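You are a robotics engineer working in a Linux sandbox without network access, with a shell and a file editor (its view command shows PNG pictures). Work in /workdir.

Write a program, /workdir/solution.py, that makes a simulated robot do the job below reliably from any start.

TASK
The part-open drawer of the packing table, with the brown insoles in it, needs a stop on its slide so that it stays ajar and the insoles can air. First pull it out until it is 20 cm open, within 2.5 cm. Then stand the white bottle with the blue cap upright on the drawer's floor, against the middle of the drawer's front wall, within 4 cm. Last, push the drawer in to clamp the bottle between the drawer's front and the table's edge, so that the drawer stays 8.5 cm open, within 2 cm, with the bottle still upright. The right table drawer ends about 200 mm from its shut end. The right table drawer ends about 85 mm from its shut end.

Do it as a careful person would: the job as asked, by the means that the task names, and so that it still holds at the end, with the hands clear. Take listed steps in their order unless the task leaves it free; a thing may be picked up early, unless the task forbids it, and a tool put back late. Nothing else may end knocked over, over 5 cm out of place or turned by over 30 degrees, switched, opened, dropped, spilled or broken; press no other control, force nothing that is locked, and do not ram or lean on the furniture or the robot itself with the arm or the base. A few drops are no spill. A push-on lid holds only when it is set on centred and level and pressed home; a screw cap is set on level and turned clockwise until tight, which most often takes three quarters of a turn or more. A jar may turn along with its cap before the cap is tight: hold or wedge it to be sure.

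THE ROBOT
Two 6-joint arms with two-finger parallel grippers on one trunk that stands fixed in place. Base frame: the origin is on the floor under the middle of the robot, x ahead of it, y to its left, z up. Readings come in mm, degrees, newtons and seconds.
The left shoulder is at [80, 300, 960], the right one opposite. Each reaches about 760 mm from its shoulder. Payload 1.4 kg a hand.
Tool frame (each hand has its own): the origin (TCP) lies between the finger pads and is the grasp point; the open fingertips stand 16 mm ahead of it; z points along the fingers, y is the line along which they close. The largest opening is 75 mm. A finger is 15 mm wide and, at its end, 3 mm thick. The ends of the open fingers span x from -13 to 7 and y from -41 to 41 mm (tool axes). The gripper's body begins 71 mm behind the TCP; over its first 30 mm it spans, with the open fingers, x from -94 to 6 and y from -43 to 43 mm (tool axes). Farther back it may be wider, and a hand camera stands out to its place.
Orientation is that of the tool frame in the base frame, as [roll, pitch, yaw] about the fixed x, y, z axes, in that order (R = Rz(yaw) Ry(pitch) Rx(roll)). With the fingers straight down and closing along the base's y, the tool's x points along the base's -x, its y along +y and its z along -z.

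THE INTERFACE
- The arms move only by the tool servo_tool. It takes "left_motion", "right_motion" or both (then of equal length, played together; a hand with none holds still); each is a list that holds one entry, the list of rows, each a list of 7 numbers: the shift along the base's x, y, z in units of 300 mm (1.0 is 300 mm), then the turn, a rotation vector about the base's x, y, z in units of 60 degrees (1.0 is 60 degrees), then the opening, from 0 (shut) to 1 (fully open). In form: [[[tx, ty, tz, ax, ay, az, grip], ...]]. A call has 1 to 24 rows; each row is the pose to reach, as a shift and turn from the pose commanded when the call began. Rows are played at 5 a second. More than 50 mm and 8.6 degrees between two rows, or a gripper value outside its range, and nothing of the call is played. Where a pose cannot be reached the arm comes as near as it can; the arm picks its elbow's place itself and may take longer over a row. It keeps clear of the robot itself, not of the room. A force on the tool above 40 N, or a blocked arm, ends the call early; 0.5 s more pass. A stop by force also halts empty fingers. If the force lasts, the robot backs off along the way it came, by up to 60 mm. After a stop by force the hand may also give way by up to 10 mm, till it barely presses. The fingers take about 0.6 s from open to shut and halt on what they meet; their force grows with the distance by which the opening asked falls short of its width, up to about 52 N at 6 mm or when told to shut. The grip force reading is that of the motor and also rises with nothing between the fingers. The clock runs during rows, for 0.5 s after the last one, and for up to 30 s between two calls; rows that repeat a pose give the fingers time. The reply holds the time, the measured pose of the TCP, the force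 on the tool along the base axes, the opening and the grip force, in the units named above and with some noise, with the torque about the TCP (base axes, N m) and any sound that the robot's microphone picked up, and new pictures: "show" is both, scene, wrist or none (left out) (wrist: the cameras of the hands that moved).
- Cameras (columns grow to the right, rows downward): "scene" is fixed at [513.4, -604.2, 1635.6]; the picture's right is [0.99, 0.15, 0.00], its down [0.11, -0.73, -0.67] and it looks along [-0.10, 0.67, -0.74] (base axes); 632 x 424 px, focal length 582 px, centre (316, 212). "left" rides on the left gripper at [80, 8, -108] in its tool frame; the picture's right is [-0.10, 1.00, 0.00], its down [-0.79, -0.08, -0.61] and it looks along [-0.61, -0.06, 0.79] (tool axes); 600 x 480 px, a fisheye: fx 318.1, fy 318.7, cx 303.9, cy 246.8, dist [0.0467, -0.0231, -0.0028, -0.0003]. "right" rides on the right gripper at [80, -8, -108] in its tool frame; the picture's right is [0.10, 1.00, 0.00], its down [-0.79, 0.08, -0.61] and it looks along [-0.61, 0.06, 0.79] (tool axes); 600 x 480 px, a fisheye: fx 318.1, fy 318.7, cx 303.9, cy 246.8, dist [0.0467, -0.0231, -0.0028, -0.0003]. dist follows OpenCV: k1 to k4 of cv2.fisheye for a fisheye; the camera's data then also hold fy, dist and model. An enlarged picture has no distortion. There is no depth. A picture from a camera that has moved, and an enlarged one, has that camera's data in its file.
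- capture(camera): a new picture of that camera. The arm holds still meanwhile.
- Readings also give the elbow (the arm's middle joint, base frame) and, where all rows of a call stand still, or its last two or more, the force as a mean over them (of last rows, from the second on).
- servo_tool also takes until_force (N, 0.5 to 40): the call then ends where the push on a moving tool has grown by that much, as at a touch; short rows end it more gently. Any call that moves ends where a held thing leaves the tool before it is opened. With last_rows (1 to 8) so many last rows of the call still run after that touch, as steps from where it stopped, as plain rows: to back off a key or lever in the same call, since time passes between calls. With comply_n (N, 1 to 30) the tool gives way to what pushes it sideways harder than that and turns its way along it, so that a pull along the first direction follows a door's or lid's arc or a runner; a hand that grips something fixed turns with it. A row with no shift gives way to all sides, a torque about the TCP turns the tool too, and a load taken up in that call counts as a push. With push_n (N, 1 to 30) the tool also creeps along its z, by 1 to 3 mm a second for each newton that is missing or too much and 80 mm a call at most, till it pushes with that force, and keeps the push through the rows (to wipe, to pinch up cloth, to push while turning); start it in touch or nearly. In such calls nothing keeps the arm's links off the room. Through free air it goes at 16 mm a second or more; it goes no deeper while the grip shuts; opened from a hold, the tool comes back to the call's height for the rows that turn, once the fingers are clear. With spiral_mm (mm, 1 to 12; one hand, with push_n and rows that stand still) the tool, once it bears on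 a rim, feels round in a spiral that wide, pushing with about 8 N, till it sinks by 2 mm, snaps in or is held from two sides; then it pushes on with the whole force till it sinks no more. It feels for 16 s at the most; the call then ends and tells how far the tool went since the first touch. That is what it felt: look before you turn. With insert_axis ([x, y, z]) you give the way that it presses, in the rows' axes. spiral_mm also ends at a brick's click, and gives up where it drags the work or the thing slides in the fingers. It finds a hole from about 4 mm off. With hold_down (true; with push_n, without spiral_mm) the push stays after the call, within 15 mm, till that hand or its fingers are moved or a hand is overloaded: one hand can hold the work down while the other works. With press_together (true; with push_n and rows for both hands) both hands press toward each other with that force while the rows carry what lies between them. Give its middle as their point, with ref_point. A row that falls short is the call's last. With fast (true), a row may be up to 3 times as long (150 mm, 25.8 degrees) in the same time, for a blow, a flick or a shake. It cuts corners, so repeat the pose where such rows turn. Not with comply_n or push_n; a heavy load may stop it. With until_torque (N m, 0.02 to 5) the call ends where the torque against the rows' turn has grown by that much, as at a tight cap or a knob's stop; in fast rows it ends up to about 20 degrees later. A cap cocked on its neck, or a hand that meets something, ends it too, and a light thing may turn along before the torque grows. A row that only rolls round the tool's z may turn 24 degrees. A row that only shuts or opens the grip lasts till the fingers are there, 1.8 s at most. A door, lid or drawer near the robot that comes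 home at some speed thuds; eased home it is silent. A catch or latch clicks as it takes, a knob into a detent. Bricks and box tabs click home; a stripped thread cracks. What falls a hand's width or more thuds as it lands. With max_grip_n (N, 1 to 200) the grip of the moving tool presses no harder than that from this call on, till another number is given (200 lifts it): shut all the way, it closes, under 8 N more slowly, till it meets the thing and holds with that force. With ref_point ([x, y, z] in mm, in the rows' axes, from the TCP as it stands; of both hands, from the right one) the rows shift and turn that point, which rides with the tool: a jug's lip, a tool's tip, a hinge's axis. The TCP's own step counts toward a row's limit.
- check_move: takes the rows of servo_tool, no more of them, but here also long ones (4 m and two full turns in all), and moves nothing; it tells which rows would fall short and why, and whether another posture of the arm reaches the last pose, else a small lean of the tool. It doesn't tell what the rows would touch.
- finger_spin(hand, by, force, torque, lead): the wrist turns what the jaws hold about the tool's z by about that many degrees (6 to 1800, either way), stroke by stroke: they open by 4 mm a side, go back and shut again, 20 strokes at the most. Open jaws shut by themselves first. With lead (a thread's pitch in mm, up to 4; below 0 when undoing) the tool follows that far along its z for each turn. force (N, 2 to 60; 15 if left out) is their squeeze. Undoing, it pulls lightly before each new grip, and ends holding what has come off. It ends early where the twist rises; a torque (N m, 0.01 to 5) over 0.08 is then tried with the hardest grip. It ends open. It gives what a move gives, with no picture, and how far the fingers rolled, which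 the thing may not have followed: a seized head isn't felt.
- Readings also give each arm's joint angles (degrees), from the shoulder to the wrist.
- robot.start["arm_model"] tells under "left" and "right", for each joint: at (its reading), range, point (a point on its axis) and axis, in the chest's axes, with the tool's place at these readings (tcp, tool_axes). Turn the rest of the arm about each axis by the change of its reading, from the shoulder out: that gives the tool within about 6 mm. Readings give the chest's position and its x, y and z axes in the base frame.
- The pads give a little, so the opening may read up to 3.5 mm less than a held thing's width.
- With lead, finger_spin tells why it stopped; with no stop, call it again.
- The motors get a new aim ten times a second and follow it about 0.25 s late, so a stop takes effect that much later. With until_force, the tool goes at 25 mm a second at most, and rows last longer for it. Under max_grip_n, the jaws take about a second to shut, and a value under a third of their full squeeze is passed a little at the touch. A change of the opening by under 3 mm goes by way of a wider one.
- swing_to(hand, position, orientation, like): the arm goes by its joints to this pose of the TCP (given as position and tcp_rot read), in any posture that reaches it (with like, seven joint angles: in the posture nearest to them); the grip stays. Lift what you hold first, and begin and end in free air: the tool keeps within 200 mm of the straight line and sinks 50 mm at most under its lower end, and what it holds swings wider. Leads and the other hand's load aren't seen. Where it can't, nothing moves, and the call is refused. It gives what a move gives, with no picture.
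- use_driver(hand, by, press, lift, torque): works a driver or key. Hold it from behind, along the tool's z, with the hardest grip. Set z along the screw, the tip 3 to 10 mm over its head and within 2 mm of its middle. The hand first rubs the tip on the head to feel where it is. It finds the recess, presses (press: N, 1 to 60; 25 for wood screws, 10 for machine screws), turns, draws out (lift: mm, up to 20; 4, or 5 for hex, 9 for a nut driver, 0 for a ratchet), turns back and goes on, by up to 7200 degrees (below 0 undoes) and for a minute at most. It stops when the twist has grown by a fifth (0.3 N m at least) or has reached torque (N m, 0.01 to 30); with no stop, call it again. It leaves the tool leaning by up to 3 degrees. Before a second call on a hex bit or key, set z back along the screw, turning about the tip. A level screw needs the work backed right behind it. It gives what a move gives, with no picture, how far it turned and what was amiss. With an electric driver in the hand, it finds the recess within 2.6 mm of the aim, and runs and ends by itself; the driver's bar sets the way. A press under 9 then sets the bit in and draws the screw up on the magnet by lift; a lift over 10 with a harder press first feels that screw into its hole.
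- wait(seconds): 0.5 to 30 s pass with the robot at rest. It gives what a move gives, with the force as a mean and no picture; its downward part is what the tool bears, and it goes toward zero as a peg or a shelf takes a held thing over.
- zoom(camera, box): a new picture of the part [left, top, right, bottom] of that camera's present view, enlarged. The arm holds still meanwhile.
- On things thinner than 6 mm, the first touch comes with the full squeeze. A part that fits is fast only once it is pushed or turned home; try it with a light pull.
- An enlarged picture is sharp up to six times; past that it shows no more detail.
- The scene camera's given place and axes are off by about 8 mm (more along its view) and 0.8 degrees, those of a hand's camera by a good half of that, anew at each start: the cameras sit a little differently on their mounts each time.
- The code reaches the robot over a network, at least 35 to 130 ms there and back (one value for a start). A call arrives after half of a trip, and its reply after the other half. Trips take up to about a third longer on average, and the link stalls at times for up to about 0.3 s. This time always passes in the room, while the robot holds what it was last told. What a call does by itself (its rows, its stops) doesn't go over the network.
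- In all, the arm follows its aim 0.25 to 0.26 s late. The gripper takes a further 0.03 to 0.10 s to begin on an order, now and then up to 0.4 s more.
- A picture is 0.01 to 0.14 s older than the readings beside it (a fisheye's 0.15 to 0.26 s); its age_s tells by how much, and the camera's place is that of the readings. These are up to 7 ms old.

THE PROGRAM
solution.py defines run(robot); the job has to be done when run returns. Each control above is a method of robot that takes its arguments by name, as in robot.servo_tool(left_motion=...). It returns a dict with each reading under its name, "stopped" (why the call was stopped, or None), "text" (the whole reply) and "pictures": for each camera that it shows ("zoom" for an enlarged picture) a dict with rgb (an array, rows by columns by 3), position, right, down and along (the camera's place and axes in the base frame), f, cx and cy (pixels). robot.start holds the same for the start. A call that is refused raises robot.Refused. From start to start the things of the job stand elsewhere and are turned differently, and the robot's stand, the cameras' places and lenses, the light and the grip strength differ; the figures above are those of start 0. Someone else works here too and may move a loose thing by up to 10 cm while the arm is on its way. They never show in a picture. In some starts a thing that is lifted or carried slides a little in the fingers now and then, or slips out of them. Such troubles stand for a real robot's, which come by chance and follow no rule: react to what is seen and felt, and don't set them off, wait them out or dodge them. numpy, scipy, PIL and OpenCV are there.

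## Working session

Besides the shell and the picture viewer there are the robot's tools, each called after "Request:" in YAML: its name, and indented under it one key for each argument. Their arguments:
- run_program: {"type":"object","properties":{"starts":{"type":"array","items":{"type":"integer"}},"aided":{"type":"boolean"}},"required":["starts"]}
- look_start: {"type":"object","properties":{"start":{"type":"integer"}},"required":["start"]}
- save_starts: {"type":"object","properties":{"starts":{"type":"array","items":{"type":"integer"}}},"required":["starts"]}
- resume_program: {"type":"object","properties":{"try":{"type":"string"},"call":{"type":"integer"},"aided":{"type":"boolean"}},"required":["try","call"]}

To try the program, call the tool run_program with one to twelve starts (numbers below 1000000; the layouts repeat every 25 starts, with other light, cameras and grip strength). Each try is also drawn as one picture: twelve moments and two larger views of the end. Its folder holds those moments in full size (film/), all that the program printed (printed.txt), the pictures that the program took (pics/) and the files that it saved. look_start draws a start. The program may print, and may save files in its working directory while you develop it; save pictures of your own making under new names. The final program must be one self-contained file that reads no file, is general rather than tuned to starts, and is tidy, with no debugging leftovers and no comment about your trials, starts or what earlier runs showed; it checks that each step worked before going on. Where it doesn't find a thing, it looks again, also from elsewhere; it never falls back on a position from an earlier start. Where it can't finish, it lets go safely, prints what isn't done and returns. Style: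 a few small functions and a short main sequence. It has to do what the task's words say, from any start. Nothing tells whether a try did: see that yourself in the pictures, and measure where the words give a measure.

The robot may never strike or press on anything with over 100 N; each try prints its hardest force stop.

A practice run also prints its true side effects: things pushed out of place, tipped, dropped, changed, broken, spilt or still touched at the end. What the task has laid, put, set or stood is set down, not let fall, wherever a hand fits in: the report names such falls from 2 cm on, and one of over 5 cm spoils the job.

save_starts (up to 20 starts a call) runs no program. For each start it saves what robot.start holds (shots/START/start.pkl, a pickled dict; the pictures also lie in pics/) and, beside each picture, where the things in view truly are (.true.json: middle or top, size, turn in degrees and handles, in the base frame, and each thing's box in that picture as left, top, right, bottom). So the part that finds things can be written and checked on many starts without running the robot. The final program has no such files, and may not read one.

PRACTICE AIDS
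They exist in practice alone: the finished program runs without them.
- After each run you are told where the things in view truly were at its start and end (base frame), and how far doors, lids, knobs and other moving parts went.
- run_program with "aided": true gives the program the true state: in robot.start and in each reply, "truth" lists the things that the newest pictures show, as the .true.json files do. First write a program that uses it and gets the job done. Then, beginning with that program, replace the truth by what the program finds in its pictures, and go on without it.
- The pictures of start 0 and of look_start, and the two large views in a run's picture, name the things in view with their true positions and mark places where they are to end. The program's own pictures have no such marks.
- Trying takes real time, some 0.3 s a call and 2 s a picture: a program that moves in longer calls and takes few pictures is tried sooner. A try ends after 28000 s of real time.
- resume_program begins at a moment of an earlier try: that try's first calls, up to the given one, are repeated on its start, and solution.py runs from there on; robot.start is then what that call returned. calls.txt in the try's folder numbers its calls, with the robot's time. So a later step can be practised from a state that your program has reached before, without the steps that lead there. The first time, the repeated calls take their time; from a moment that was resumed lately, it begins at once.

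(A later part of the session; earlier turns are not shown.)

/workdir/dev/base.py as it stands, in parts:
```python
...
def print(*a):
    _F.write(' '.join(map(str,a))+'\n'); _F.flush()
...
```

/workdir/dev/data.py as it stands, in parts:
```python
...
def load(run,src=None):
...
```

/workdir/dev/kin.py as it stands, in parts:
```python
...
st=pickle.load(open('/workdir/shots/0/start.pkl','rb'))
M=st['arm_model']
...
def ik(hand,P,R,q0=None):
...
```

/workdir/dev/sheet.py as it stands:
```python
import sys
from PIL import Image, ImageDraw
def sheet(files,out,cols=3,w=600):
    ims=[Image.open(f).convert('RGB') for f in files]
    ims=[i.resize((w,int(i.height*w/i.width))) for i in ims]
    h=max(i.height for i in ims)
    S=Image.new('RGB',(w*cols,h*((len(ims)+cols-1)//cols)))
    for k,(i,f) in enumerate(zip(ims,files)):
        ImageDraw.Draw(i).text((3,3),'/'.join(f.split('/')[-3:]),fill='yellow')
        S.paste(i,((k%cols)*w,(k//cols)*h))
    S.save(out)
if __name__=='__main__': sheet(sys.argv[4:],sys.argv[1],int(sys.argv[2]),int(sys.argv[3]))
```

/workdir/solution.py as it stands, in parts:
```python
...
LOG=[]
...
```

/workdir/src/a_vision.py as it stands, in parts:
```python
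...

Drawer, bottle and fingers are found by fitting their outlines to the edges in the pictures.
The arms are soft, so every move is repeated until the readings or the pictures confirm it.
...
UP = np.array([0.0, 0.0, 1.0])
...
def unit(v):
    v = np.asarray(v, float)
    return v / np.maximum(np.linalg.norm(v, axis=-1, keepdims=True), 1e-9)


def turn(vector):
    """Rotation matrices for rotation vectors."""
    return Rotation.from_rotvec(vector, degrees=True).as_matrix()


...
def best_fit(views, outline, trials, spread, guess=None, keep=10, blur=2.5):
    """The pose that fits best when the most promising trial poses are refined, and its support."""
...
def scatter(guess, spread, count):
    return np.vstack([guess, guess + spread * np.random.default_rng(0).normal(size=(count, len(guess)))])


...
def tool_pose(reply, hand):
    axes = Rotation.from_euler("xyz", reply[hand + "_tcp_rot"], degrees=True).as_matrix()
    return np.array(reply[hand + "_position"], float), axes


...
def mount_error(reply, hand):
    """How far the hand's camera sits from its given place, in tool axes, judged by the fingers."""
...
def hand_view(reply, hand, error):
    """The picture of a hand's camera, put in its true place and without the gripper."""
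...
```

View /workdir/pics/a.png

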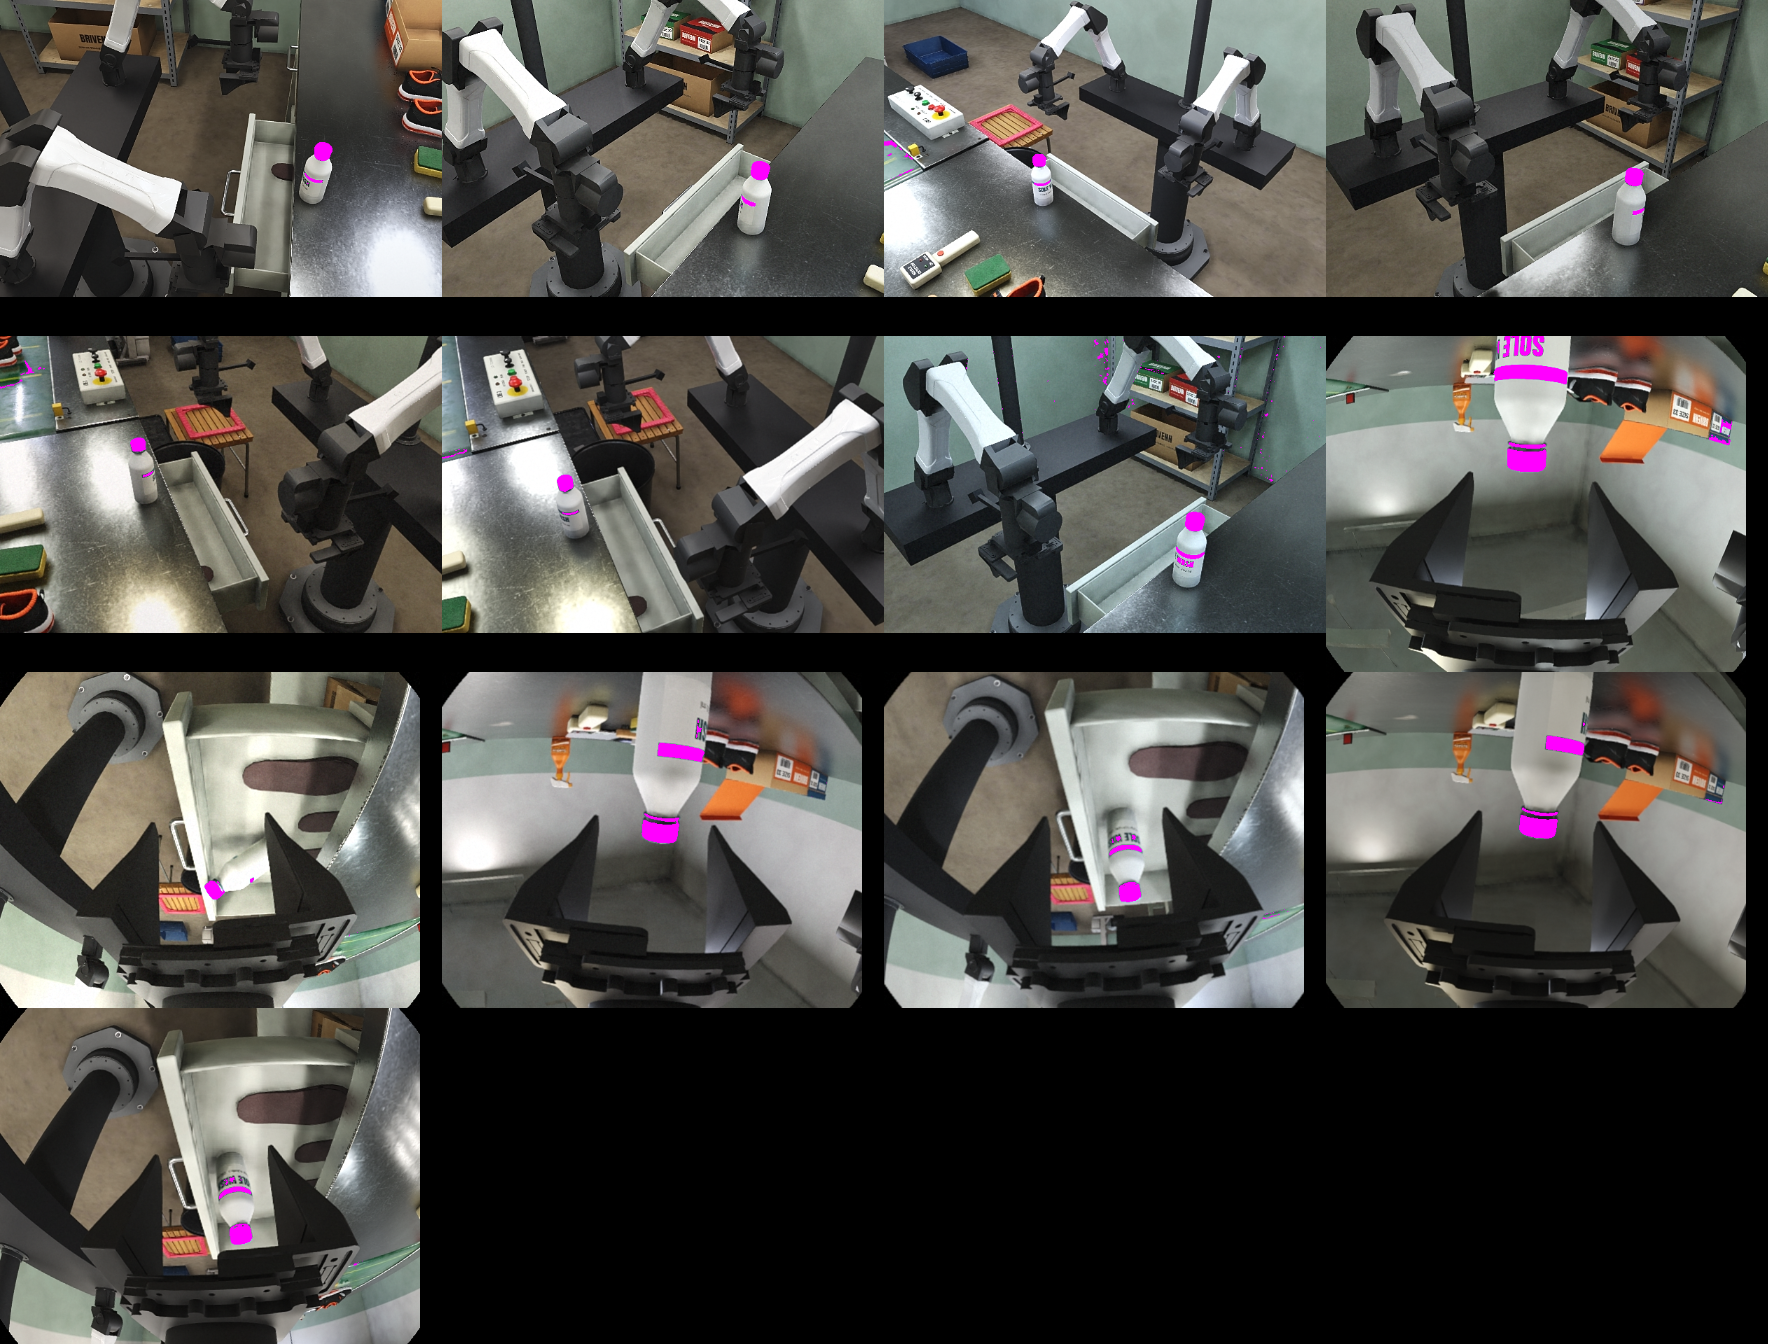

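```bash
cd /workdir; cat dev/e4.py; ls runs/008_start1 runs/008_start15; cat runs/008_start1/calls.txt | cut -c1-150; tail -5 runs/008_start1/trace.txt | cut -c1-400;  cat runs/008_start15/calls.txt | cut -c1-100 | tail -8; tail -3 runs/008_start15/trace.txt | cut -c1-400
```

```text
def bt(robot):
    r=robot.capture(camera='scene'); t=truth(r,'sole wash bottle'); print('   true',t['centre'],t['tilt'])
def run(robot):
    b=np.array(truth(robot.start,'sole wash bottle')['centre'])
    R=Arm(robot,'right')
    def look(a,name,p,Rm,**k):
        a.go(p,Rm,**k); a.go(p,Rm)
    yaw=np.degrees(np.arctan2(b[1]+300,b[0]-60)); G=tool(yaw,15); u=np.array([np.cos(np.radians(yaw)),np.sin(np.radians(yaw)),0])
    cap=np.array([b[0],b[1],ZG])+u*DEEP
    look(R,'C0',cap-u*130,G); bt(robot)
    look(R,'C2',cap,G)
    R.step([0,0,0],grip=0,hold=4)
    R.step([5,2,45],mm=8); bt(robot)
    for i in range(6):
        R.step([-20,8,0],mm=10); bt(robot)
        if R.r['right_finger_gap']<10: break
runs/008_start1:
calls.txt
film
film.png
pics
printed.txt
solution.py
trace.txt

runs/008_start15:
calls.txt
film
film.png
pics
printed.txt
solution.py
trace.txt
1 3.2 s servo_tool
2 4.2 s servo_tool
3 4.3 s capture
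4 6.2 s servo_tool
5 7.2 s servo_tool
6 9.0 s servo_tool
7 11.0 s servo_tool
8 11.1 s capture
9 12.5 s servo_tool
10 12.6 s capture
11 14.1 s servo_tool
12 14.2 s capture
13 16.6 s servo_tool
14 16.6 s capture
   true [613.0, -48.0, 921.0] 8
right t 14.1 p [601.9, -43.3, 940.9] rot [-178.9, 68.7, -155.8] F [5.3, 2.4, -3.3] gap 55.4 58.1 q [26.1, 33.5, 0.0, 96.5, -18.7, 93.0, 0.7] None
   true [593.0, -41.0, 921.0] 8
right t 16.6 p [588.8, -33.4, 963.8] rot [179.8, 72.5, -157.6] F [0.2, 0.1, 0.3] gap 0.0 41.1 q [28.1, 29.6, 0.0, 100.4, -22.5, 95.3, 1.7] stopped in row 4 (right hand): the held thing left the tool; the commanded pose is now the measured one
   true [532.0, 64.0, 732.0] 90
11 14.7 s servo_tool
12 14.8 s capture
13 16.3 s servo_tool
14 16.4 s capture
15 17.9 s servo_tool
16 18.0 s capture
17 20.1 s servo_tool
18 20.3 s capture
   true [533.0, 13.0, 925.0] 6
right t 20.1 p [527.1, 27.3, 973.5] rot [-178.2, 74.1, -151.1] F [0.4, 0.1, 0.5] gap 0.0 41.7 q [37.8, 24.7, 0.0, 106.9, -25.3, 100.4, 2.5] stopped in row 4 (right hand): the held thing left the tool; the commanded pose is now the measured one
   true [468.0, 115.0, 731.0] 90
```

```bash
cd /workdir; cat > src/b_arm.py <<'E'


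class Unfinished(Exception):
    """A step of the job could not be done."""


def aim(fingers, camera_side):
    """Tool axes for fingers that point this way, with the camera as nearly as can be on that side."""
    z = unit(fingers)
    y = unit(np.cross(z, camera_side))
    return np.transpose([np.cross(y, z), y, z])


def heading(yaw, dip=0.0):
    return turn(UP * yaw) @ turn([0, dip, 0]) @ [1, 0, 0]


def turn_between(old, new):
    return Rotation.from_matrix(new @ old.T).as_rotvec(degrees=True)


class Arm:
    """One arm with its gripper and camera."""

    def __init__(self, robot, hand):
        self.robot, self.hand, self.side, self.opening = robot, hand, 1 if hand == "left" else -1, 1.0
        self.read(robot.start)
        self.home = self.tcp, self.axes
        self.mount = mount_error(robot.start, hand)[0]

    def read(self, reply):
        self.reply, self.gap = reply, reply[self.hand + "_finger_gap"]
        self.tcp, self.axes = tool_pose(reply, self.hand)

    def motion(self, steps):
        return {self.hand + "_motion": [[[*map(float, step / np.repeat([300, 60], 3)), self.opening] for step in steps]]}

    def shift(self, shift, rotation=(0, 0, 0), pace=40, **options):
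        """Command a straight move, at so many mm a row. Tells whether it ran to its end."""
        rows = int(np.ceil(max(1, np.linalg.norm(shift) / pace, np.linalg.norm(rotation) / 7.5)))
        step = np.r_[shift, rotation] / rows
        for count in map(len, np.array_split(range(rows), 1 + (rows - 1) // 23)):
            steps = np.outer([*range(1, count + 1), count], step)
            self.read(self.robot.servo_tool(**self.motion(steps), **options))
            if self.reply["stopped"]:
                return False
        return True

    def move(self, tcp, axes=None, pace=40, within=4.0, tries=3):
        """Go to a pose, and make up for what the soft joints fall short. Tells whether it got there."""
        for _ in range(tries):
            if not self.shift(tcp - self.tcp, np.zeros(3) if axes is None else turn_between(self.axes, axes), pace):
                return False
            if np.linalg.norm(tcp - self.tcp) < within:
                return True
        return False

    def grip(self, opening, force=200):
        self.opening = opening
        self.read(self.robot.servo_tool(**self.motion(np.zeros((5, 6))), max_grip_n=force))

    def look(self):
        return hand_view({**self.reply, "pictures": self.robot.capture(camera=self.hand)["pictures"]}, self.hand, self.mount)
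E
cat > dev/hook.py <<'E'


# ---- development only
import pickle
_F=open('trace.txt','w'); LOG=[]
np.set_printoptions(precision=1,suppress=True,linewidth=200)
def say(*a):
    _F.write(' '.join(map(str,a))+'\n'); _F.flush()
def thing(r,name):
    return ([t for t in r.get('truth',[]) if t['name']==name]+[None])[0]
def brief(r):
    b,l,d=thing(r,'sole wash bottle'),thing(r,'lid'),thing(r,'right table drawer')
    return ' '.join([f"B{b['centre']} tilt {b['tilt']}" if b else '',f"cap{l['centre']}" if l else '',f"open {d['now']}" if d else ''])
class Spy:
    def __init__(s,robot): s._r=robot; s.start=robot.start; s.Refused=robot.Refused; s.n=0; LOG.append(('start',robot.start))
    def __getattr__(s,name):
        f=getattr(s._r,name)
        def g(**k):
            r=f(**k); s.n+=1
            if name=='servo_tool':
                for h in('left','right'):
                    if h+'_motion' in k:
                        m=np.array(k[h+'_motion'][0]); say(s.n,h[0].upper(),'t',r['time'],len(m),'d',m[-1,:3]*300,m[-1,3:6]*60,'->',r[h+'_position'],r[h+'_tcp_rot'],'F',r[h+'_ft_force'],'gap',r[h+'_finger_gap'],r[h+'_grip_force'],r['stopped'] or '')
            elif name=='check_move': say(s.n,'check',r['text'][:150].replace('\n',' '))
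            else: say(s.n,name,k,brief(r))
            if r.get('pictures'): LOG.append((s.n,r))
            return r
        return g
def dump(): pickle.dump(LOG,open('log.pkl','wb'))
E
cat > dev/e5.py <<'E'
def tb(robot):
    r=robot.capture(camera='left'); 
    if not thing(r,'lid'): r=robot.capture(camera='scene')
    if not thing(r,'lid'): r=robot.capture(camera='right')
    c=np.array(thing(r,'lid')['centre']); return c,unit(c-thing(r,'sole wash bottle')['centre'])
def run(robot):
    robot=Spy(robot)
    r=robot.servo_tool(left_motion=[[[0,0,0,0,0,0,1]]],right_motion=[[[0,0,0,0,0,0,1]]],show='both'); robot.start=r
    say(list(robot.capture(camera='left')))
    L,R=Arm(robot,'left'),Arm(robot,'right')
    for rows in ([[0,0,.1,0,0,0,1]],[[0,0,.1,0,0,0,1],[1.5,0,0,0,0,0,1]],[[0,0,0,0,0,2.9,1]],[[-1.2,-.8,0,0,0,0,1]],[[.3,-1.1,.1,0,0,0,1]]):
        c=robot.check_move(left_motion=[rows]); say(c)
    h=np.array(thing(r,'right table drawer')['handles'][0])
    R.move(np.array([400,-250,950]),aim([.3,0,-1],[-1,0,0]))
    z=np.array([.35,-.3,-1]); H=aim(z,[0,1,0]); L.opening=.5
    L.move(h-130*H[:,2],H); L.move(h,H); L.grip(0); L.move(L.tcp+[-70,0,0],pace=8); L.grip(.45); L.shift(-130*H[:,2])
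    L.opening=1; L.move(h+[40,330,170],aim(heading(-90,60),-UP))
    tb(robot); dump()
E
cat > mk.sh <<'E'
#!/bin/bash
cat src/a_vision.py src/b_arm.py dev/hook.py "$@" > solution.py
E
chmod +x mk.sh; ./mk.sh dev/e5.py
```

```text
(no output)
```

Request:
resume_program:
  try: "008_start1"
  call: 14
  aided: true

```text
start 1: the program ran to its end; ended at 40 s after 19 calls; force stops 0; side effects: wash bottle tipped; wash bottle was dropped, not set down; picture: runs/009_start1/film.png
truly, at the start (base frame, mm): right table drawer middle [609.0, -20.0, 732.0], slid to 140.0 (shut 0.0, open 340.0); sole wash bottle middle [638.0, -59.0, 919.0], turned -13.0 degrees; lid middle [638.0, -59.0, 993.0], turned -13.0 degrees; right insole middle [645.0, 99.0, 709.0], turned -92.0 degrees; right insole middle [651.0, 101.0, 706.0], turned -89.0 degrees; emergency stop button middle [679.0, -622.0, 929.0], slid to 0.0 (shut 0.0, open 8.0); left insole middle [752.0, -129.0, 706.0], turned -90.0 degrees
truly, at the end (base frame, mm): right table drawer middle [539.0, -20.0, 732.0], slid to 209.8 (shut 0.0, open 340.0); sole wash bottle middle [463.0, 64.0, 732.0], turned 13.0 degrees; inside of the right drawer top [613.0, -20.0, 704.0], turned -90.0 degrees; lid middle [446.0, 137.0, 732.0], turned 13.0 degrees; right insole middle [582.0, 102.0, 709.0], turned -95.0 degrees; right insole middle [584.0, 101.0, 706.0], turned -89.0 degrees; left insole middle [683.0, -129.0, 706.0], turned -90.0 degrees; left table drawer middle [749.0, 600.0, 732.0], slid to 0.0 (shut 0.0, open 340.0); left insole middle [689.0, -11.0, 706.0], turned -90.0 degrees
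truly, parts that move: right table drawer slides from 0 (shut) to 340 (open) mm: 140 at the start, 140 to 209.8 on the way, 209.8 at the end; emergency stop button slides from 0 (shut) to 8 (open) mm: 0 at the start, 0 to 0 on the way, 0 at the end; detector power button slides from 0 (shut) to 3 (open) mm: -0 at the start, -0 to -0 on the way, -0 at the end; small right shoe strap turns from 0 (shut) to 47 (open) degrees: 22 at the start, 22 to 22 on the way, 22 at the end; small right shoe tongue turns from 0 (shut) to -55 (open) degrees: -50 at the start, -50 to -50 on the way, -50 at the end; small right shoe strap middle turns from 0 (shut) to 43 (open) degrees: 17.9 at the start, 17.9 to 17.9 on the way, 17.9 at the end; small right shoe strap root turns from 0 (shut) to 33 (open) degrees: 8 at the start, 8 to 8 on the way, 8 at the end; left table drawer slides from 0 (shut) to 340 (open) mm: 0 at the start, 0 to 0 on the way, 0 at the end
```

```bash
cd /workdir; cat runs/009_start1/trace.txt | cut -c1-700; tail -3 runs/009_start1/calls.txt; ls runs/009_start1/pics | tail -4; python dev/sheet.py pics/a.png 2 800 $(ls runs/009_start1/pics/*left.png | tail -1) $(ls runs/009_start1/film/* | tail -1)
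```

```text
1 L t 17.9 1 d [0 0 0] [0 0 0] -> [397.6, 300.9, 885.3] [-179.6, 0.2, 180.0] F [-1.0, -0.1, -0.1] gap 75.1 0.0 
1 R t 17.9 1 d [0 0 0] [0 0 0] -> [588.7, -33.2, 963.5] [179.8, 72.5, -157.6] F [0.0, -0.6, 0.3] gap 75.1 0.1 
2 capture {'camera': 'left'} B[532.0, 64.0, 732.0] tilt 90 cap[515.0, 137.0, 732.0] open 140.0
['stopped', 'text', 'taken', 'truth', 'pictures']
3 check every row is in reach
{'stopped': None, 'text': 'every row is in reach', 'every row is in reach': '', 'truth': [{'name': 'right table drawer', 'centre': [609.0, -20.0, 732.0], 'handles': [[432.0, -20.0, 745.0]], 'moves': 'slides', 'axis': [-1.0, 0.0, 0.0], 'now': 140.0, 'shut_open': [0.0, 340.0]}, {'name': 'sole wash bottle', 'centre': [532.0, 64.0, 732.0], 'size': [56.0, 56.0, 158.0], 'yaw': 13.0, 'tilt': 90, 'foot_top_z': [694.0, 770.0]}, {'name': 'lid', 'centre': [515.0, 137.0, 732.0], 'size': [32.0, 32.0, 16.0], 'yaw': 13.0, 'tilt': 90, 'foot_top_z': [710.0, 754.0]}, {'name': 'right insole', 'centre': [651.0, 102.0, 709.0], 'size': [72.0, 198.0, 4.0], 'yaw': -95.0, 'tilt': 0, 'foot_top_z': [707.0, 711.0]}, {'
4 check left hand would fall short: row 2 (row 2: joint 4 at its end (1 is at the shoulder); short by 337.0 mm and 0.0 degrees; no clear posture reaches the l
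{'stopped': None, 'text': 'left hand would fall short: row 2 (row 2: joint 4 at its end (1 is at the shoulder); short by 337.0 mm and 0.0 degrees; no clear posture reaches the last pose from here)', 'left hand would fall short': 'row 2 (row 2: joint 4 at its end (1 is at the shoulder); short by 337.0 mm and 0.0 degrees; no clear posture reaches the last pose from here)', 'truth': [{'name': 'right table drawer', 'centre': [609.0, -20.0, 732.0], 'handles': [[432.0, -20.0, 745.0]], 'moves': 'slides', 'axis': [-1.0, 0.0, 0.0], 'now': 140.0, 'shut_open': [0.0, 340.0]}, {'name': 'sole wash bottle', 'centre': [532.0, 64.0, 732.0], 'size': [56.0, 56.0, 158.0], 'yaw': 13.0, 'tilt': 90, 'foot_top_z': 
5 check left hand would fall short: row 1 (row 1: joint 6 at its end (1 is at the shoulder); short by 1.0 mm and 49.0 degrees; no clear posture reaches the la
{'stopped': None, 'text': 'left hand would fall short: row 1 (row 1: joint 6 at its end (1 is at the shoulder); short by 1.0 mm and 49.0 degrees; no clear posture reaches the last pose from here)', 'left hand would fall short': 'row 1 (row 1: joint 6 at its end (1 is at the shoulder); short by 1.0 mm and 49.0 degrees; no clear posture reaches the last pose from here)', 'truth': [{'name': 'right table drawer', 'centre': [609.0, -20.0, 732.0], 'handles': [[432.0, -20.0, 745.0]], 'moves': 'slides', 'axis': [-1.0, 0.0, 0.0], 'now': 140.0, 'shut_open': [0.0, 340.0]}, {'name': 'sole wash bottle', 'centre': [532.0, 64.0, 732.0], 'size': [56.0, 56.0, 158.0], 'yaw': 13.0, 'tilt': 90, 'foot_top_z': [6
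6 check every row is in reach
{'stopped': None, 'text': 'every row is in reach', 'every row is in reach': '', 'truth': [{'name': 'right table drawer', 'centre': [609.0, -20.0, 732.0], 'handles': [[432.0, -20.0, 745.0]], 'moves': 'slides', 'axis': [-1.0, 0.0, 0.0], 'now': 140.0, 'shut_open': [0.0, 340.0]}, {'name': 'sole wash bottle', 'centre': [532.0, 64.0, 732.0], 'size': [56.0, 56.0, 158.0], 'yaw': 13.0, 'tilt': 90, 'foot_top_z': [694.0, 770.0]}, {'name': 'lid', 'centre': [515.0, 137.0, 732.0], 'size': [32.0, 32.0, 16.0], 'yaw': 13.0, 'tilt': 90, 'foot_top_z': [710.0, 754.0]}, {'name': 'right insole', 'centre': [651.0, 102.0, 709.0], 'size': [72.0, 198.0, 4.0], 'yaw': -95.0, 'tilt': 0, 'foot_top_z': [707.0, 711.0]}, {'
7 check left hand would fall short: row 1 (row 1: joint 4 at its end (1 is at the shoulder); short by 103.0 mm and 0.0 degrees; no clear posture reaches the l
{'stopped': None, 'text': 'left hand would fall short: row 1 (row 1: joint 4 at its end (1 is at the shoulder); short by 103.0 mm and 0.0 degrees; no clear posture reaches the last pose from here; it does with the tool turned by [-21.0, -21.0, 0.0] degrees about the base axes)', 'left hand would fall short': 'row 1 (row 1: joint 4 at its end (1 is at the shoulder); short by 103.0 mm and 0.0 degrees; no clear posture reaches the last pose from here; it does with the tool turned by [-21.0, -21.0, 0.0] degrees about the base axes)', 'truth': [{'name': 'right table drawer', 'centre': [609.0, -20.0, 732.0], 'handles': [[432.0, -20.0, 745.0]], 'moves': 'slides', 'axis': [-1.0, 0.0, 0.0], 'now': 14
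8 R t 21.1 9 d [-188.7 -216.8  -13.5] [-11.1  55.  -20.7] -> [401.5, -249.6, 945.8] [-179.9, 16.4, 179.8] F [1.5, 1.1, -0.9] gap 75.1 0.1 
9 R t 22.1 2 d [-1.5 -0.4  4.2] [ 0.1 -0.3  0.2] -> [399.3, -250.2, 948.2] [-179.7, 16.2, -179.9] F [0.6, 0.3, -2.4] gap 75.1 0.0 
10 L t 25.5 14 d [  -6.9 -285.5  -22.2] [  3.2 -27.7 -91. ] -> [390.6, 17.5, 866.4] [159.9, 15.1, 85.1] F [-1.3, 2.9, 0.3] gap 38.0 0.1 
11 L t 27.1 5 d [  41.4  -37.5 -121.4] [ 0.2  0.1 -0.5] -> [428.5, -19.0, 746.5] [160.2, 14.6, 84.7] F [-7.0, 5.3, 3.2] gap 38.0 0.1 
12 L t 28.9 5 d [0. 0. 0.] [0. 0. 0.] -> [432.2, -20.1, 748.1] [159.3, 14.6, 84.3] F [-3.6, 3.1, 1.5] gap 11.9 59.2 
13 L t 31.6 10 d [-70.   0.   0.] [0. 0. 0.] -> [382.9, -22.6, 748.2] [156.6, 14.8, 83.7] F [5.9, -1.5, 0.2] gap 11.9 58.9 
14 L t 33.0 4 d [-20.7   2.5  -0.1] [0. 0. 0.] -> [363.1, -22.5, 748.2] [156.3, 14.9, 83.6] F [5.8, -1.5, 0.2] gap 11.9 58.9 
15 L t 34.8 5 d [0. 0. 0.] [0. 0. 0.] -> [353.0, -22.7, 744.2] [157.9, 14.8, 83.7] F [3.4, -2.2, -0.5] gap 33.9 0.5 
16 L t 36.4 5 d [-41.3  35.4 118.1] [0. 0. 0.] -> [303.1, 14.4, 856.4] [159.8, 14.3, 84.1] F [2.8, -2.4, -0.4] gap 33.9 0.1 
17 L t 39.0 10 d [168.9 295.6  58.6] [-14.5  19.5  -1.8] -> [469.3, 312.4, 920.7] [-179.9, 29.9, 90.2] F [-4.8, -2.0, -1.7] gap 75.1 0.0 
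18 L t 40.0 2 d [ 2.7 -2.4 -5.7] [-0.1 -0.1 -0.2] -> [471.9, 311.4, 915.3] [-179.8, 29.9, 90.1] F [-3.1, -0.3, -0.8] gap 75.1 0.1 
19 capture {'camera': 'left'} B[463.0, 64.0, 732.0] tilt 90 cap[446.0, 137.0, 732.0] open 209.8
31 39.0 s servo_tool
32 40.0 s servo_tool
33 40.1 s capture
019_left.json
019_left.png
039_left.json
039_left.png
```

View /workdir/pics/a.png

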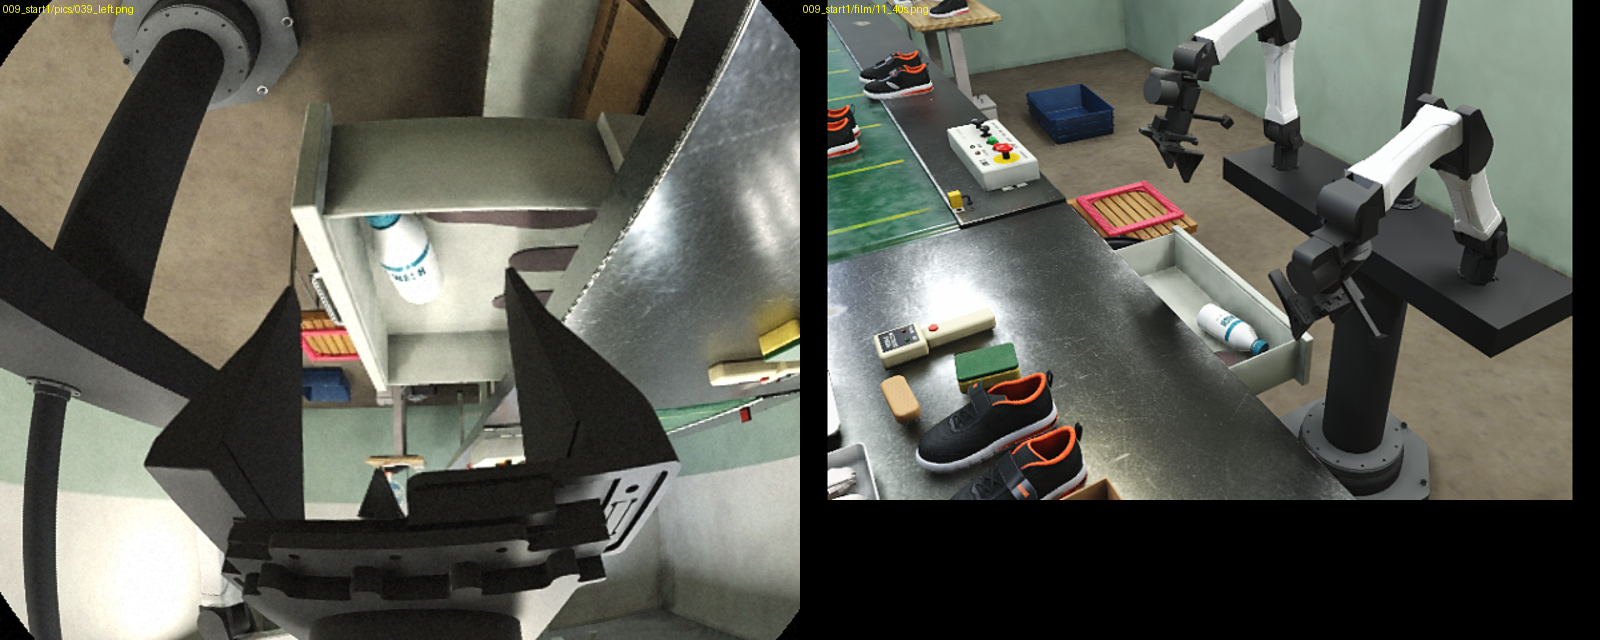

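```bash
cd /workdir; cat > dev/e6.py <<'E'
def tb(robot):
    r=robot.capture(camera='scene')
    if not thing(r,'lid'): r=robot.capture(camera='left')
    c=np.array(thing(r,'lid')['centre']); return c,unit(c-thing(r,'sole wash bottle')['centre'])
def run(robot):
    robot=Spy(robot)
    robot.start=robot.servo_tool(left_motion=[[[0,0,0,0,0,0,1]]],right_motion=[[[0,0,0,0,0,0,1]]],show='both')
    L=Arm(robot,'left'); c,a=tb(robot)
    G=aim(-UP-.2*a,a); L.opening=.8
    L.move(c-130*G[:,2],G); v=L.look()
    sp=np.array([10,10,10,.07,.07,.07]); g=np.r_[c,a]; p,sc=best_fit([v],bottle_outline,scatter(g,sp,3000),sp,g,blur=4); say(p-g,sc)
    L.move(p[:3]-50*G[:,2],G); v=L.look()
    p,sc=best_fit([v],bottle_outline,scatter(p,sp,3000),sp,p,blur=4); say(p-g,sc)
    L.move(p[:3],G,pace=15,within=2); L.look()
    L.grip(0,FORCE); L.grip(0,FORCE); tb(robot)
    foot=L.tcp-153*a-28*UP
    for th in (20,40,60,75,90):
        t=np.radians(th); ax=a*np.cos(t)+UP*np.sin(t); n=UP*np.cos(t)-a*np.sin(t)
        L.move(foot+153*ax+28*n,G,pace=12,tries=2); tb(robot)
    L.grip(1); tb(robot); L.shift([0,0,60]); tb(robot); dump()
FORCE=5
E
./mk.sh dev/e6.py
```

```text
(no output)
```

Request:
resume_program:
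  try: "009_start1"
  call: 33
  aided: true

```text
start 1: the program ran to its end; ended at 70 s after 31 calls; force stops 1, the hardest at 45 N; side effects: wash bottle tipped; wash bottle was dropped, not set down; picture: runs/010_start1/film.png
truly, at the start (base frame, mm): right table drawer middle [609.0, -20.0, 732.0], slid to 140.0 (shut 0.0, open 340.0); sole wash bottle middle [638.0, -59.0, 919.0], turned -13.0 degrees; lid middle [638.0, -59.0, 993.0], turned -13.0 degrees; right insole middle [645.0, 99.0, 709.0], turned -92.0 degrees; right insole middle [651.0, 101.0, 706.0], turned -89.0 degrees; emergency stop button middle [679.0, -622.0, 929.0], slid to 0.0 (shut 0.0, open 8.0); left insole middle [752.0, -129.0, 706.0], turned -90.0 degrees
truly, at the end (base frame, mm): right table drawer middle [540.0, -20.0, 732.0], slid to 208.7 (shut 0.0, open 340.0); sole wash bottle middle [465.0, 65.0, 732.0], turned 13.0 degrees; inside of the right drawer top [614.0, -20.0, 704.0], turned -90.0 degrees; lid middle [448.0, 137.0, 732.0], turned 13.0 degrees; right insole middle [583.0, 102.0, 709.0], turned -95.0 degrees; right insole middle [585.0, 101.0, 706.0], turned -89.0 degrees; left insole middle [690.0, -11.0, 706.0], turned -90.0 degrees; left insole middle [684.0, -129.0, 706.0], turned -90.0 degrees
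truly, parts that move: right table drawer slides from 0 (shut) to 340 (open) mm: 140 at the start, 140 to 209.8 on the way, 208.7 at the end; emergency stop button slides from 0 (shut) to 8 (open) mm: 0 at the start, 0 to 0 on the way, 0 at the end; detector power button slides from 0 (shut) to 3 (open) mm: -0 at the start, -0 to -0 on the way, -0 at the end; small right shoe strap turns from 0 (shut) to 47 (open) degrees: 22 at the start, 22 to 22 on the way, 22 at the end; small right shoe tongue turns from 0 (shut) to -55 (open) degrees: -50 at the start, -50 to -50 on the way, -50 at the end; left table drawer slides from 0 (shut) to 340 (open) mm: 0 at the start, 0 to 0 on the way, 0 at the end
```

```bash
cd /workdir; cat runs/010_start1/trace.txt | cut -c1-250
```

```text
1 L t 41.0 1 d [0 0 0] [0 0 0] -> [472.0, 311.5, 915.2] [-179.8, 29.9, 90.1] F [-4.8, 0.2, -1.5] gap 75.1 0.0 
1 R t 41.0 1 d [0 0 0] [0 0 0] -> [400.1, -250.4, 949.5] [-179.8, 16.5, -179.9] F [0.5, 1.4, -1.5] gap 75.1 0.0 
2 capture {'camera': 'scene'} B[463.0, 64.0, 732.0] tilt 90 cap[446.0, 137.0, 732.0] open 209.8
3 L t 43.2 6 d [ -31.8 -149.7  -55.7] [18.5  2.  13. ] -> [438.5, 161.5, 859.3] [-179.8, 12.1, 102.8] F [2.8, 0.0, -0.9] gap 60.0 0.0 
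4 capture {'camera': 'left'} B[463.0, 64.0, 732.0] tilt 90 cap[446.0, 137.0, 732.0] open 209.8
[ 4.2 -3.5  0.6  0.   0.  -0. ] 0.5338551005047562
5 L t 44.9 4 d [  9.5 -18.4 -77.7] [ 0.8 -0.   0.3] -> [449.0, 146.4, 810.5] [179.4, 11.0, 103.7] F [-4.7, 4.1, 13.2] gap 60.0 0.6 
6 L t 46.0 2 d [ -1.   -3.3 -28.9] [-0.4  0.5 -0.7] -> [449.1, 145.8, 808.7] [179.8, 10.7, 103.8] F [-5.6, 5.7, 24.5] gap 60.3 1.2 
7 L t 47.0 2 d [ -1.1  -2.7 -27.1] [-0.6  0.  -0.7] -> [448.9, 146.0, 803.1] [-179.6, 10.3, 103.8] F [-5.4, 5.8, 35.1] gap 60.3 1.2 
8 capture {'camera': 'left'} B[464.0, 64.0, 732.0] tilt 90 cap[447.0, 137.0, 732.0] open 208.8
[ 0.3 -6.2 -8.6  0.   0.  -0. ] 0.5854035498307799
9 L t 48.2 7 d [ -2.6 -15.2 -79.7] [-0.9 -0.6 -0.6] -> [449.6, 148.3, 811.5] [180.0, 9.9, 104.1] F [1.3, 0.3, 2.6] gap 60.0 0.2 stopped in row 2 (left hand): the force on the tool passed its limit at 45 N (the readings are from after the stop); the c
10 capture {'camera': 'left'} B[465.0, 65.0, 732.0] tilt 90 cap[448.0, 137.0, 732.0] open 208.8
11 L t 53.6 5 d [0. 0. 0.] [0. 0. 0.] -> [450.3, 145.8, 805.7] [179.8, 10.6, 103.9] F [0.6, 0.5, 1.5] gap 0.0 8.8 
12 L t 55.2 5 d [0. 0. 0.] [0. 0. 0.] -> [450.3, 145.8, 805.6] [179.8, 10.6, 103.9] F [0.7, -0.7, 0.8] gap 0.0 8.8 
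13 capture {'camera': 'scene'} B[465.0, 65.0, 732.0] tilt 90 cap[448.0, 137.0, 732.0] open 208.7
14 L t 57.1 6 d [  4.3 -18.3  50.6] [-0.7  0.  -0.8] -> [451.5, 130.4, 845.4] [-178.3, 10.1, 103.2] F [0.3, 0.4, -2.5] gap 0.0 9.1 
15 L t 58.1 2 d [ 3.1 -2.9 10.8] [-0.8 -1.9  0.2] -> [455.7, 125.3, 860.3] [179.5, 11.6, 102.7] F [2.6, -0.6, -0.8] gap 0.0 8.8 
16 capture {'camera': 'scene'} B[465.0, 65.0, 732.0] tilt 90 cap[448.0, 137.0, 732.0] open 208.7
17 L t 60.1 6 d [  6.8 -31.9  37.1] [0.2 0.5 0.3] -> [462.7, 94.2, 903.5] [179.0, 12.5, 102.9] F [-5.2, 2.9, -2.0] gap 0.0 9.2 
18 L t 61.1 2 d [-0.2 -0.8 -6.1] [0.9 1.2 0. ] -> [462.4, 93.7, 896.0] [-179.8, 11.1, 103.3] F [-5.6, 2.7, -1.9] gap 0.0 9.4 
19 capture {'camera': 'scene'} B[465.0, 65.0, 732.0] tilt 90 cap[448.0, 137.0, 732.0] open 208.7
20 L t 63.0 6 d [ 10.8 -46.   28.1] [-0.2 -0.2 -0.2] -> [473.2, 47.6, 925.3] [-179.9, 11.3, 103.1] F [-5.7, 4.1, -2.1] gap 0.0 9.5 
21 capture {'camera': 'scene'} B[465.0, 65.0, 732.0] tilt 90 cap[448.0, 137.0, 732.0] open 208.7
22 L t 64.2 5 d [  9.  -38.6   7.3] [ 0.  -0.1  0. ] -> [481.1, 31.4, 929.1] [178.8, 12.6, 102.8] F [-6.1, 3.6, -1.5] gap 0.0 8.8 
23 L t 65.0 3 d [  1.1 -22.4   3.5] [1.  1.4 0.1] -> [479.4, 29.4, 929.2] [178.9, 12.6, 102.8] F [-3.3, 1.9, -1.0] gap 0.0 8.5 
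24 capture {'camera': 'scene'} B[465.0, 65.0, 732.0] tilt 90 cap[448.0, 137.0, 732.0] open 208.7
25 L t 65.9 7 d [ 12.  -59.9   1.4] [1.  1.3 0.1] -> [479.0, 28.8, 927.3] [178.9, 12.4, 103.0] F [-3.8, 3.7, -1.6] gap 0.0 8.8 
26 L t 66.7 7 d [ 12.4 -59.3   3.3] [ 0.8  1.3 -0.1] -> [480.1, 25.4, 927.4] [178.5, 12.8, 102.9] F [-4.0, 3.1, -2.0] gap 0.0 8.9 
27 capture {'camera': 'scene'} B[465.0, 65.0, 732.0] tilt 90 cap[448.0, 137.0, 732.0] open 208.7
28 L t 68.9 5 d [0. 0. 0.] [0. 0. 0.] -> [474.1, 28.7, 918.7] [180.0, 11.1, 103.1] F [-1.6, 2.0, -1.3] gap 74.8 0.0 
29 capture {'camera': 'scene'} B[465.0, 65.0, 732.0] tilt 90 cap[448.0, 137.0, 732.0] open 208.7
30 L t 69.8 3 d [ 0.  0. 60.] [0. 0. 0.] -> [478.0, 26.1, 926.7] [178.8, 12.4, 102.8] F [-1.6, 1.0, -1.3] gap 74.8 0.0 
31 capture {'camera': 'scene'} B[465.0, 65.0, 732.0] tilt 90 cap[448.0, 137.0, 732.0] open 208.7
```

```bash
cd /workdir; python - <<'E'
import sys; sys.path[:0]=['dev']
from kin import *
np.set_printoptions(precision=0,suppress=True,linewidth=200)
print(M['left']['range'])
R=Rot.from_euler('xyz',[178.9,12.6,102.8],degrees=True).as_matrix()
for p in ([473,47,925],[480,29,929],[490,-30,930],[490,-30,885]): print(p,*ik('left',p,R))
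E
ls runs/010_start1/pics | head -30; python dev/sheet.py pics/a.png 3 600 $(ls runs/010_start1/pics/*left.png | tail -3)
```

```text
[[-148.0, 173.0], [-88.0, 118.0], [0.0, 0.0], [2.0, 175.0], [-88.0, 88.0], [2.0, 178.0], [-118.0, 118.0]]
[473, 47, 925] [ 32.  51.   0.  42.  77.  82. -44.] 2.9704257932672263e-12
[480, 29, 929] [ 34.  63.   0.  19.  88.  82. -43.] 0.2149581815695775
[490, -30, 930] [ 38.  66.   0.  14.  84.  83. -38.] 25.14257890590632
[490, -30, 885] [ 38.  71.   0.  14.  81.  83. -38.] 14.689414171100307
042_left.json
042_left.png
043_left.json
043_left.png
043_right.json
043_right.png
043_scene.json
043_scene.png
044_scene.json
044_scene.png
046_left.json
046_left.png
051_left.json
051_left.png
053_left.json
053_left.png
057_scene.json
057_scene.png
060_scene.json
060_scene.png
063_scene.json
063_scene.png
065_scene.json
065_scene.png
068_scene.json
068_scene.png
071_scene.json
071_scene.png
073_scene.json
073_scene.png
```

View /workdir/pics/a.png

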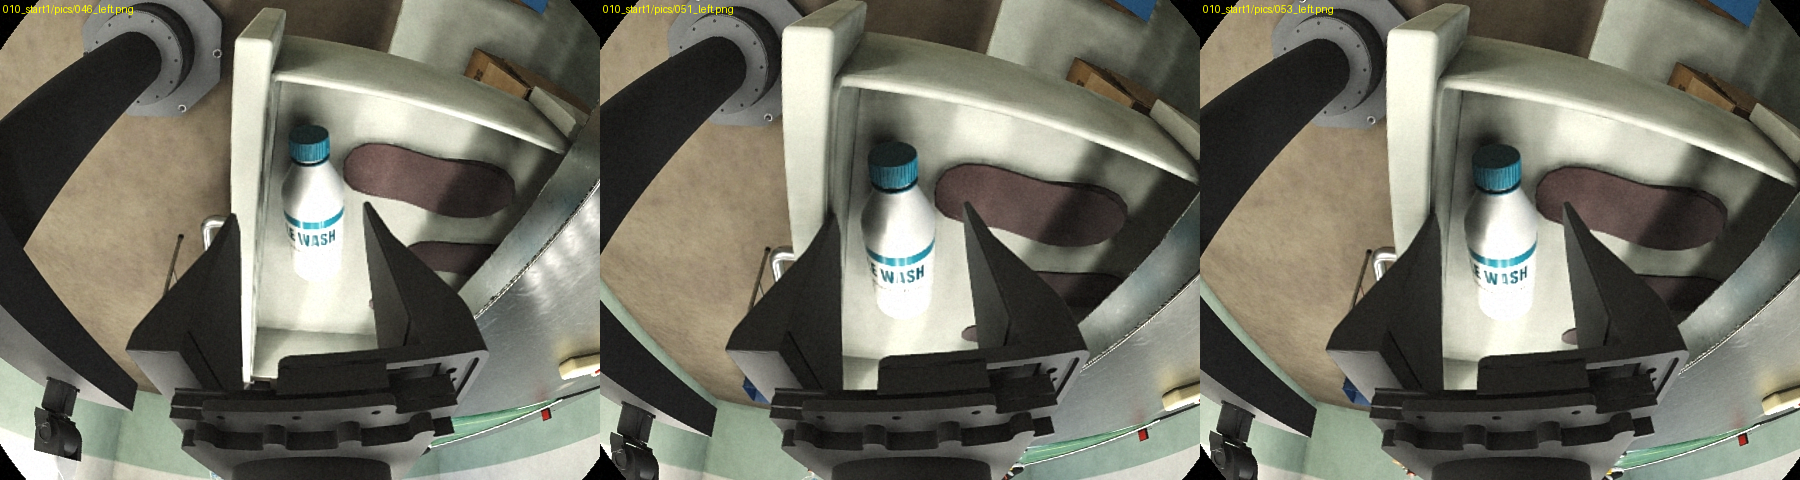

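```bash
cd /workdir; python - <<'E'
import sys; sys.path[:0]=['dev']
from kin import *
for k,v in M['left'].items(): print(k,np.round(v,2).tolist())
print(type(st['chest position']),st['chest position'],st['chest axes'])
E
python - <<'E'
import pickle,cv2,numpy as np
ims=[]
for s,box in((2,None),(4,None),(16,None),(8,None)):
    a=pickle.load(open(f'/workdir/shots/{s}/start.pkl','rb'))['pictures']['scene']['rgb']
    ims.append(cv2.resize((255*(a/255.)**.6).astype(np.uint8),None,fx=1.45,fy=1.45,interpolation=cv2.INTER_CUBIC))
cv2.imwrite('/workdir/pics/a.png',np.vstack([np.hstack(ims[:2]),np.hstack(ims[2:])])[...,::-1])
E
```

```text
at [-0.08, 26.41, 0.0, 92.29, 62.09, 89.62, -0.32]
range [[-148.0, 173.0], [-88.0, 118.0], [0.0, 0.0], [2.0, 175.0], [-88.0, 88.0], [2.0, 178.0], [-118.0, 118.0]]
point [[60.0, 300.0, -40.9], [80.0, 300.0, 0.0], [80.0, 300.0, 0.0], [197.4, 300.2, 236.4], [441.1, 300.5, 171.4], [479.6, 300.6, 96.9], [439.6, 300.3, 62.1]]
axis [[0.0, 0.0, -1.0], [-0.0, 1.0, 0.0], [0.0, 0.0, 0.0], [-0.0, 1.0, 0.0], [-0.0, 1.0, 0.0], [1.0, 0.0, -0.01], [0.01, 0.01, 1.0]]Traceback (most recent call last):
  File "<stdin>", line 3, in <module>
    return _wrapfunc(a, 'round', decimals=decimals, out=out)
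    return _wrapit(obj, method, *args, **kwds)
    result = getattr(arr, method)(*args, **kwds)
numpy._core._exceptions._UFuncOutputCastingError: Cannot cast ufunc 'multiply' output from dtype('float64') to dtype('bool') with casting rule 'same_kind'
```

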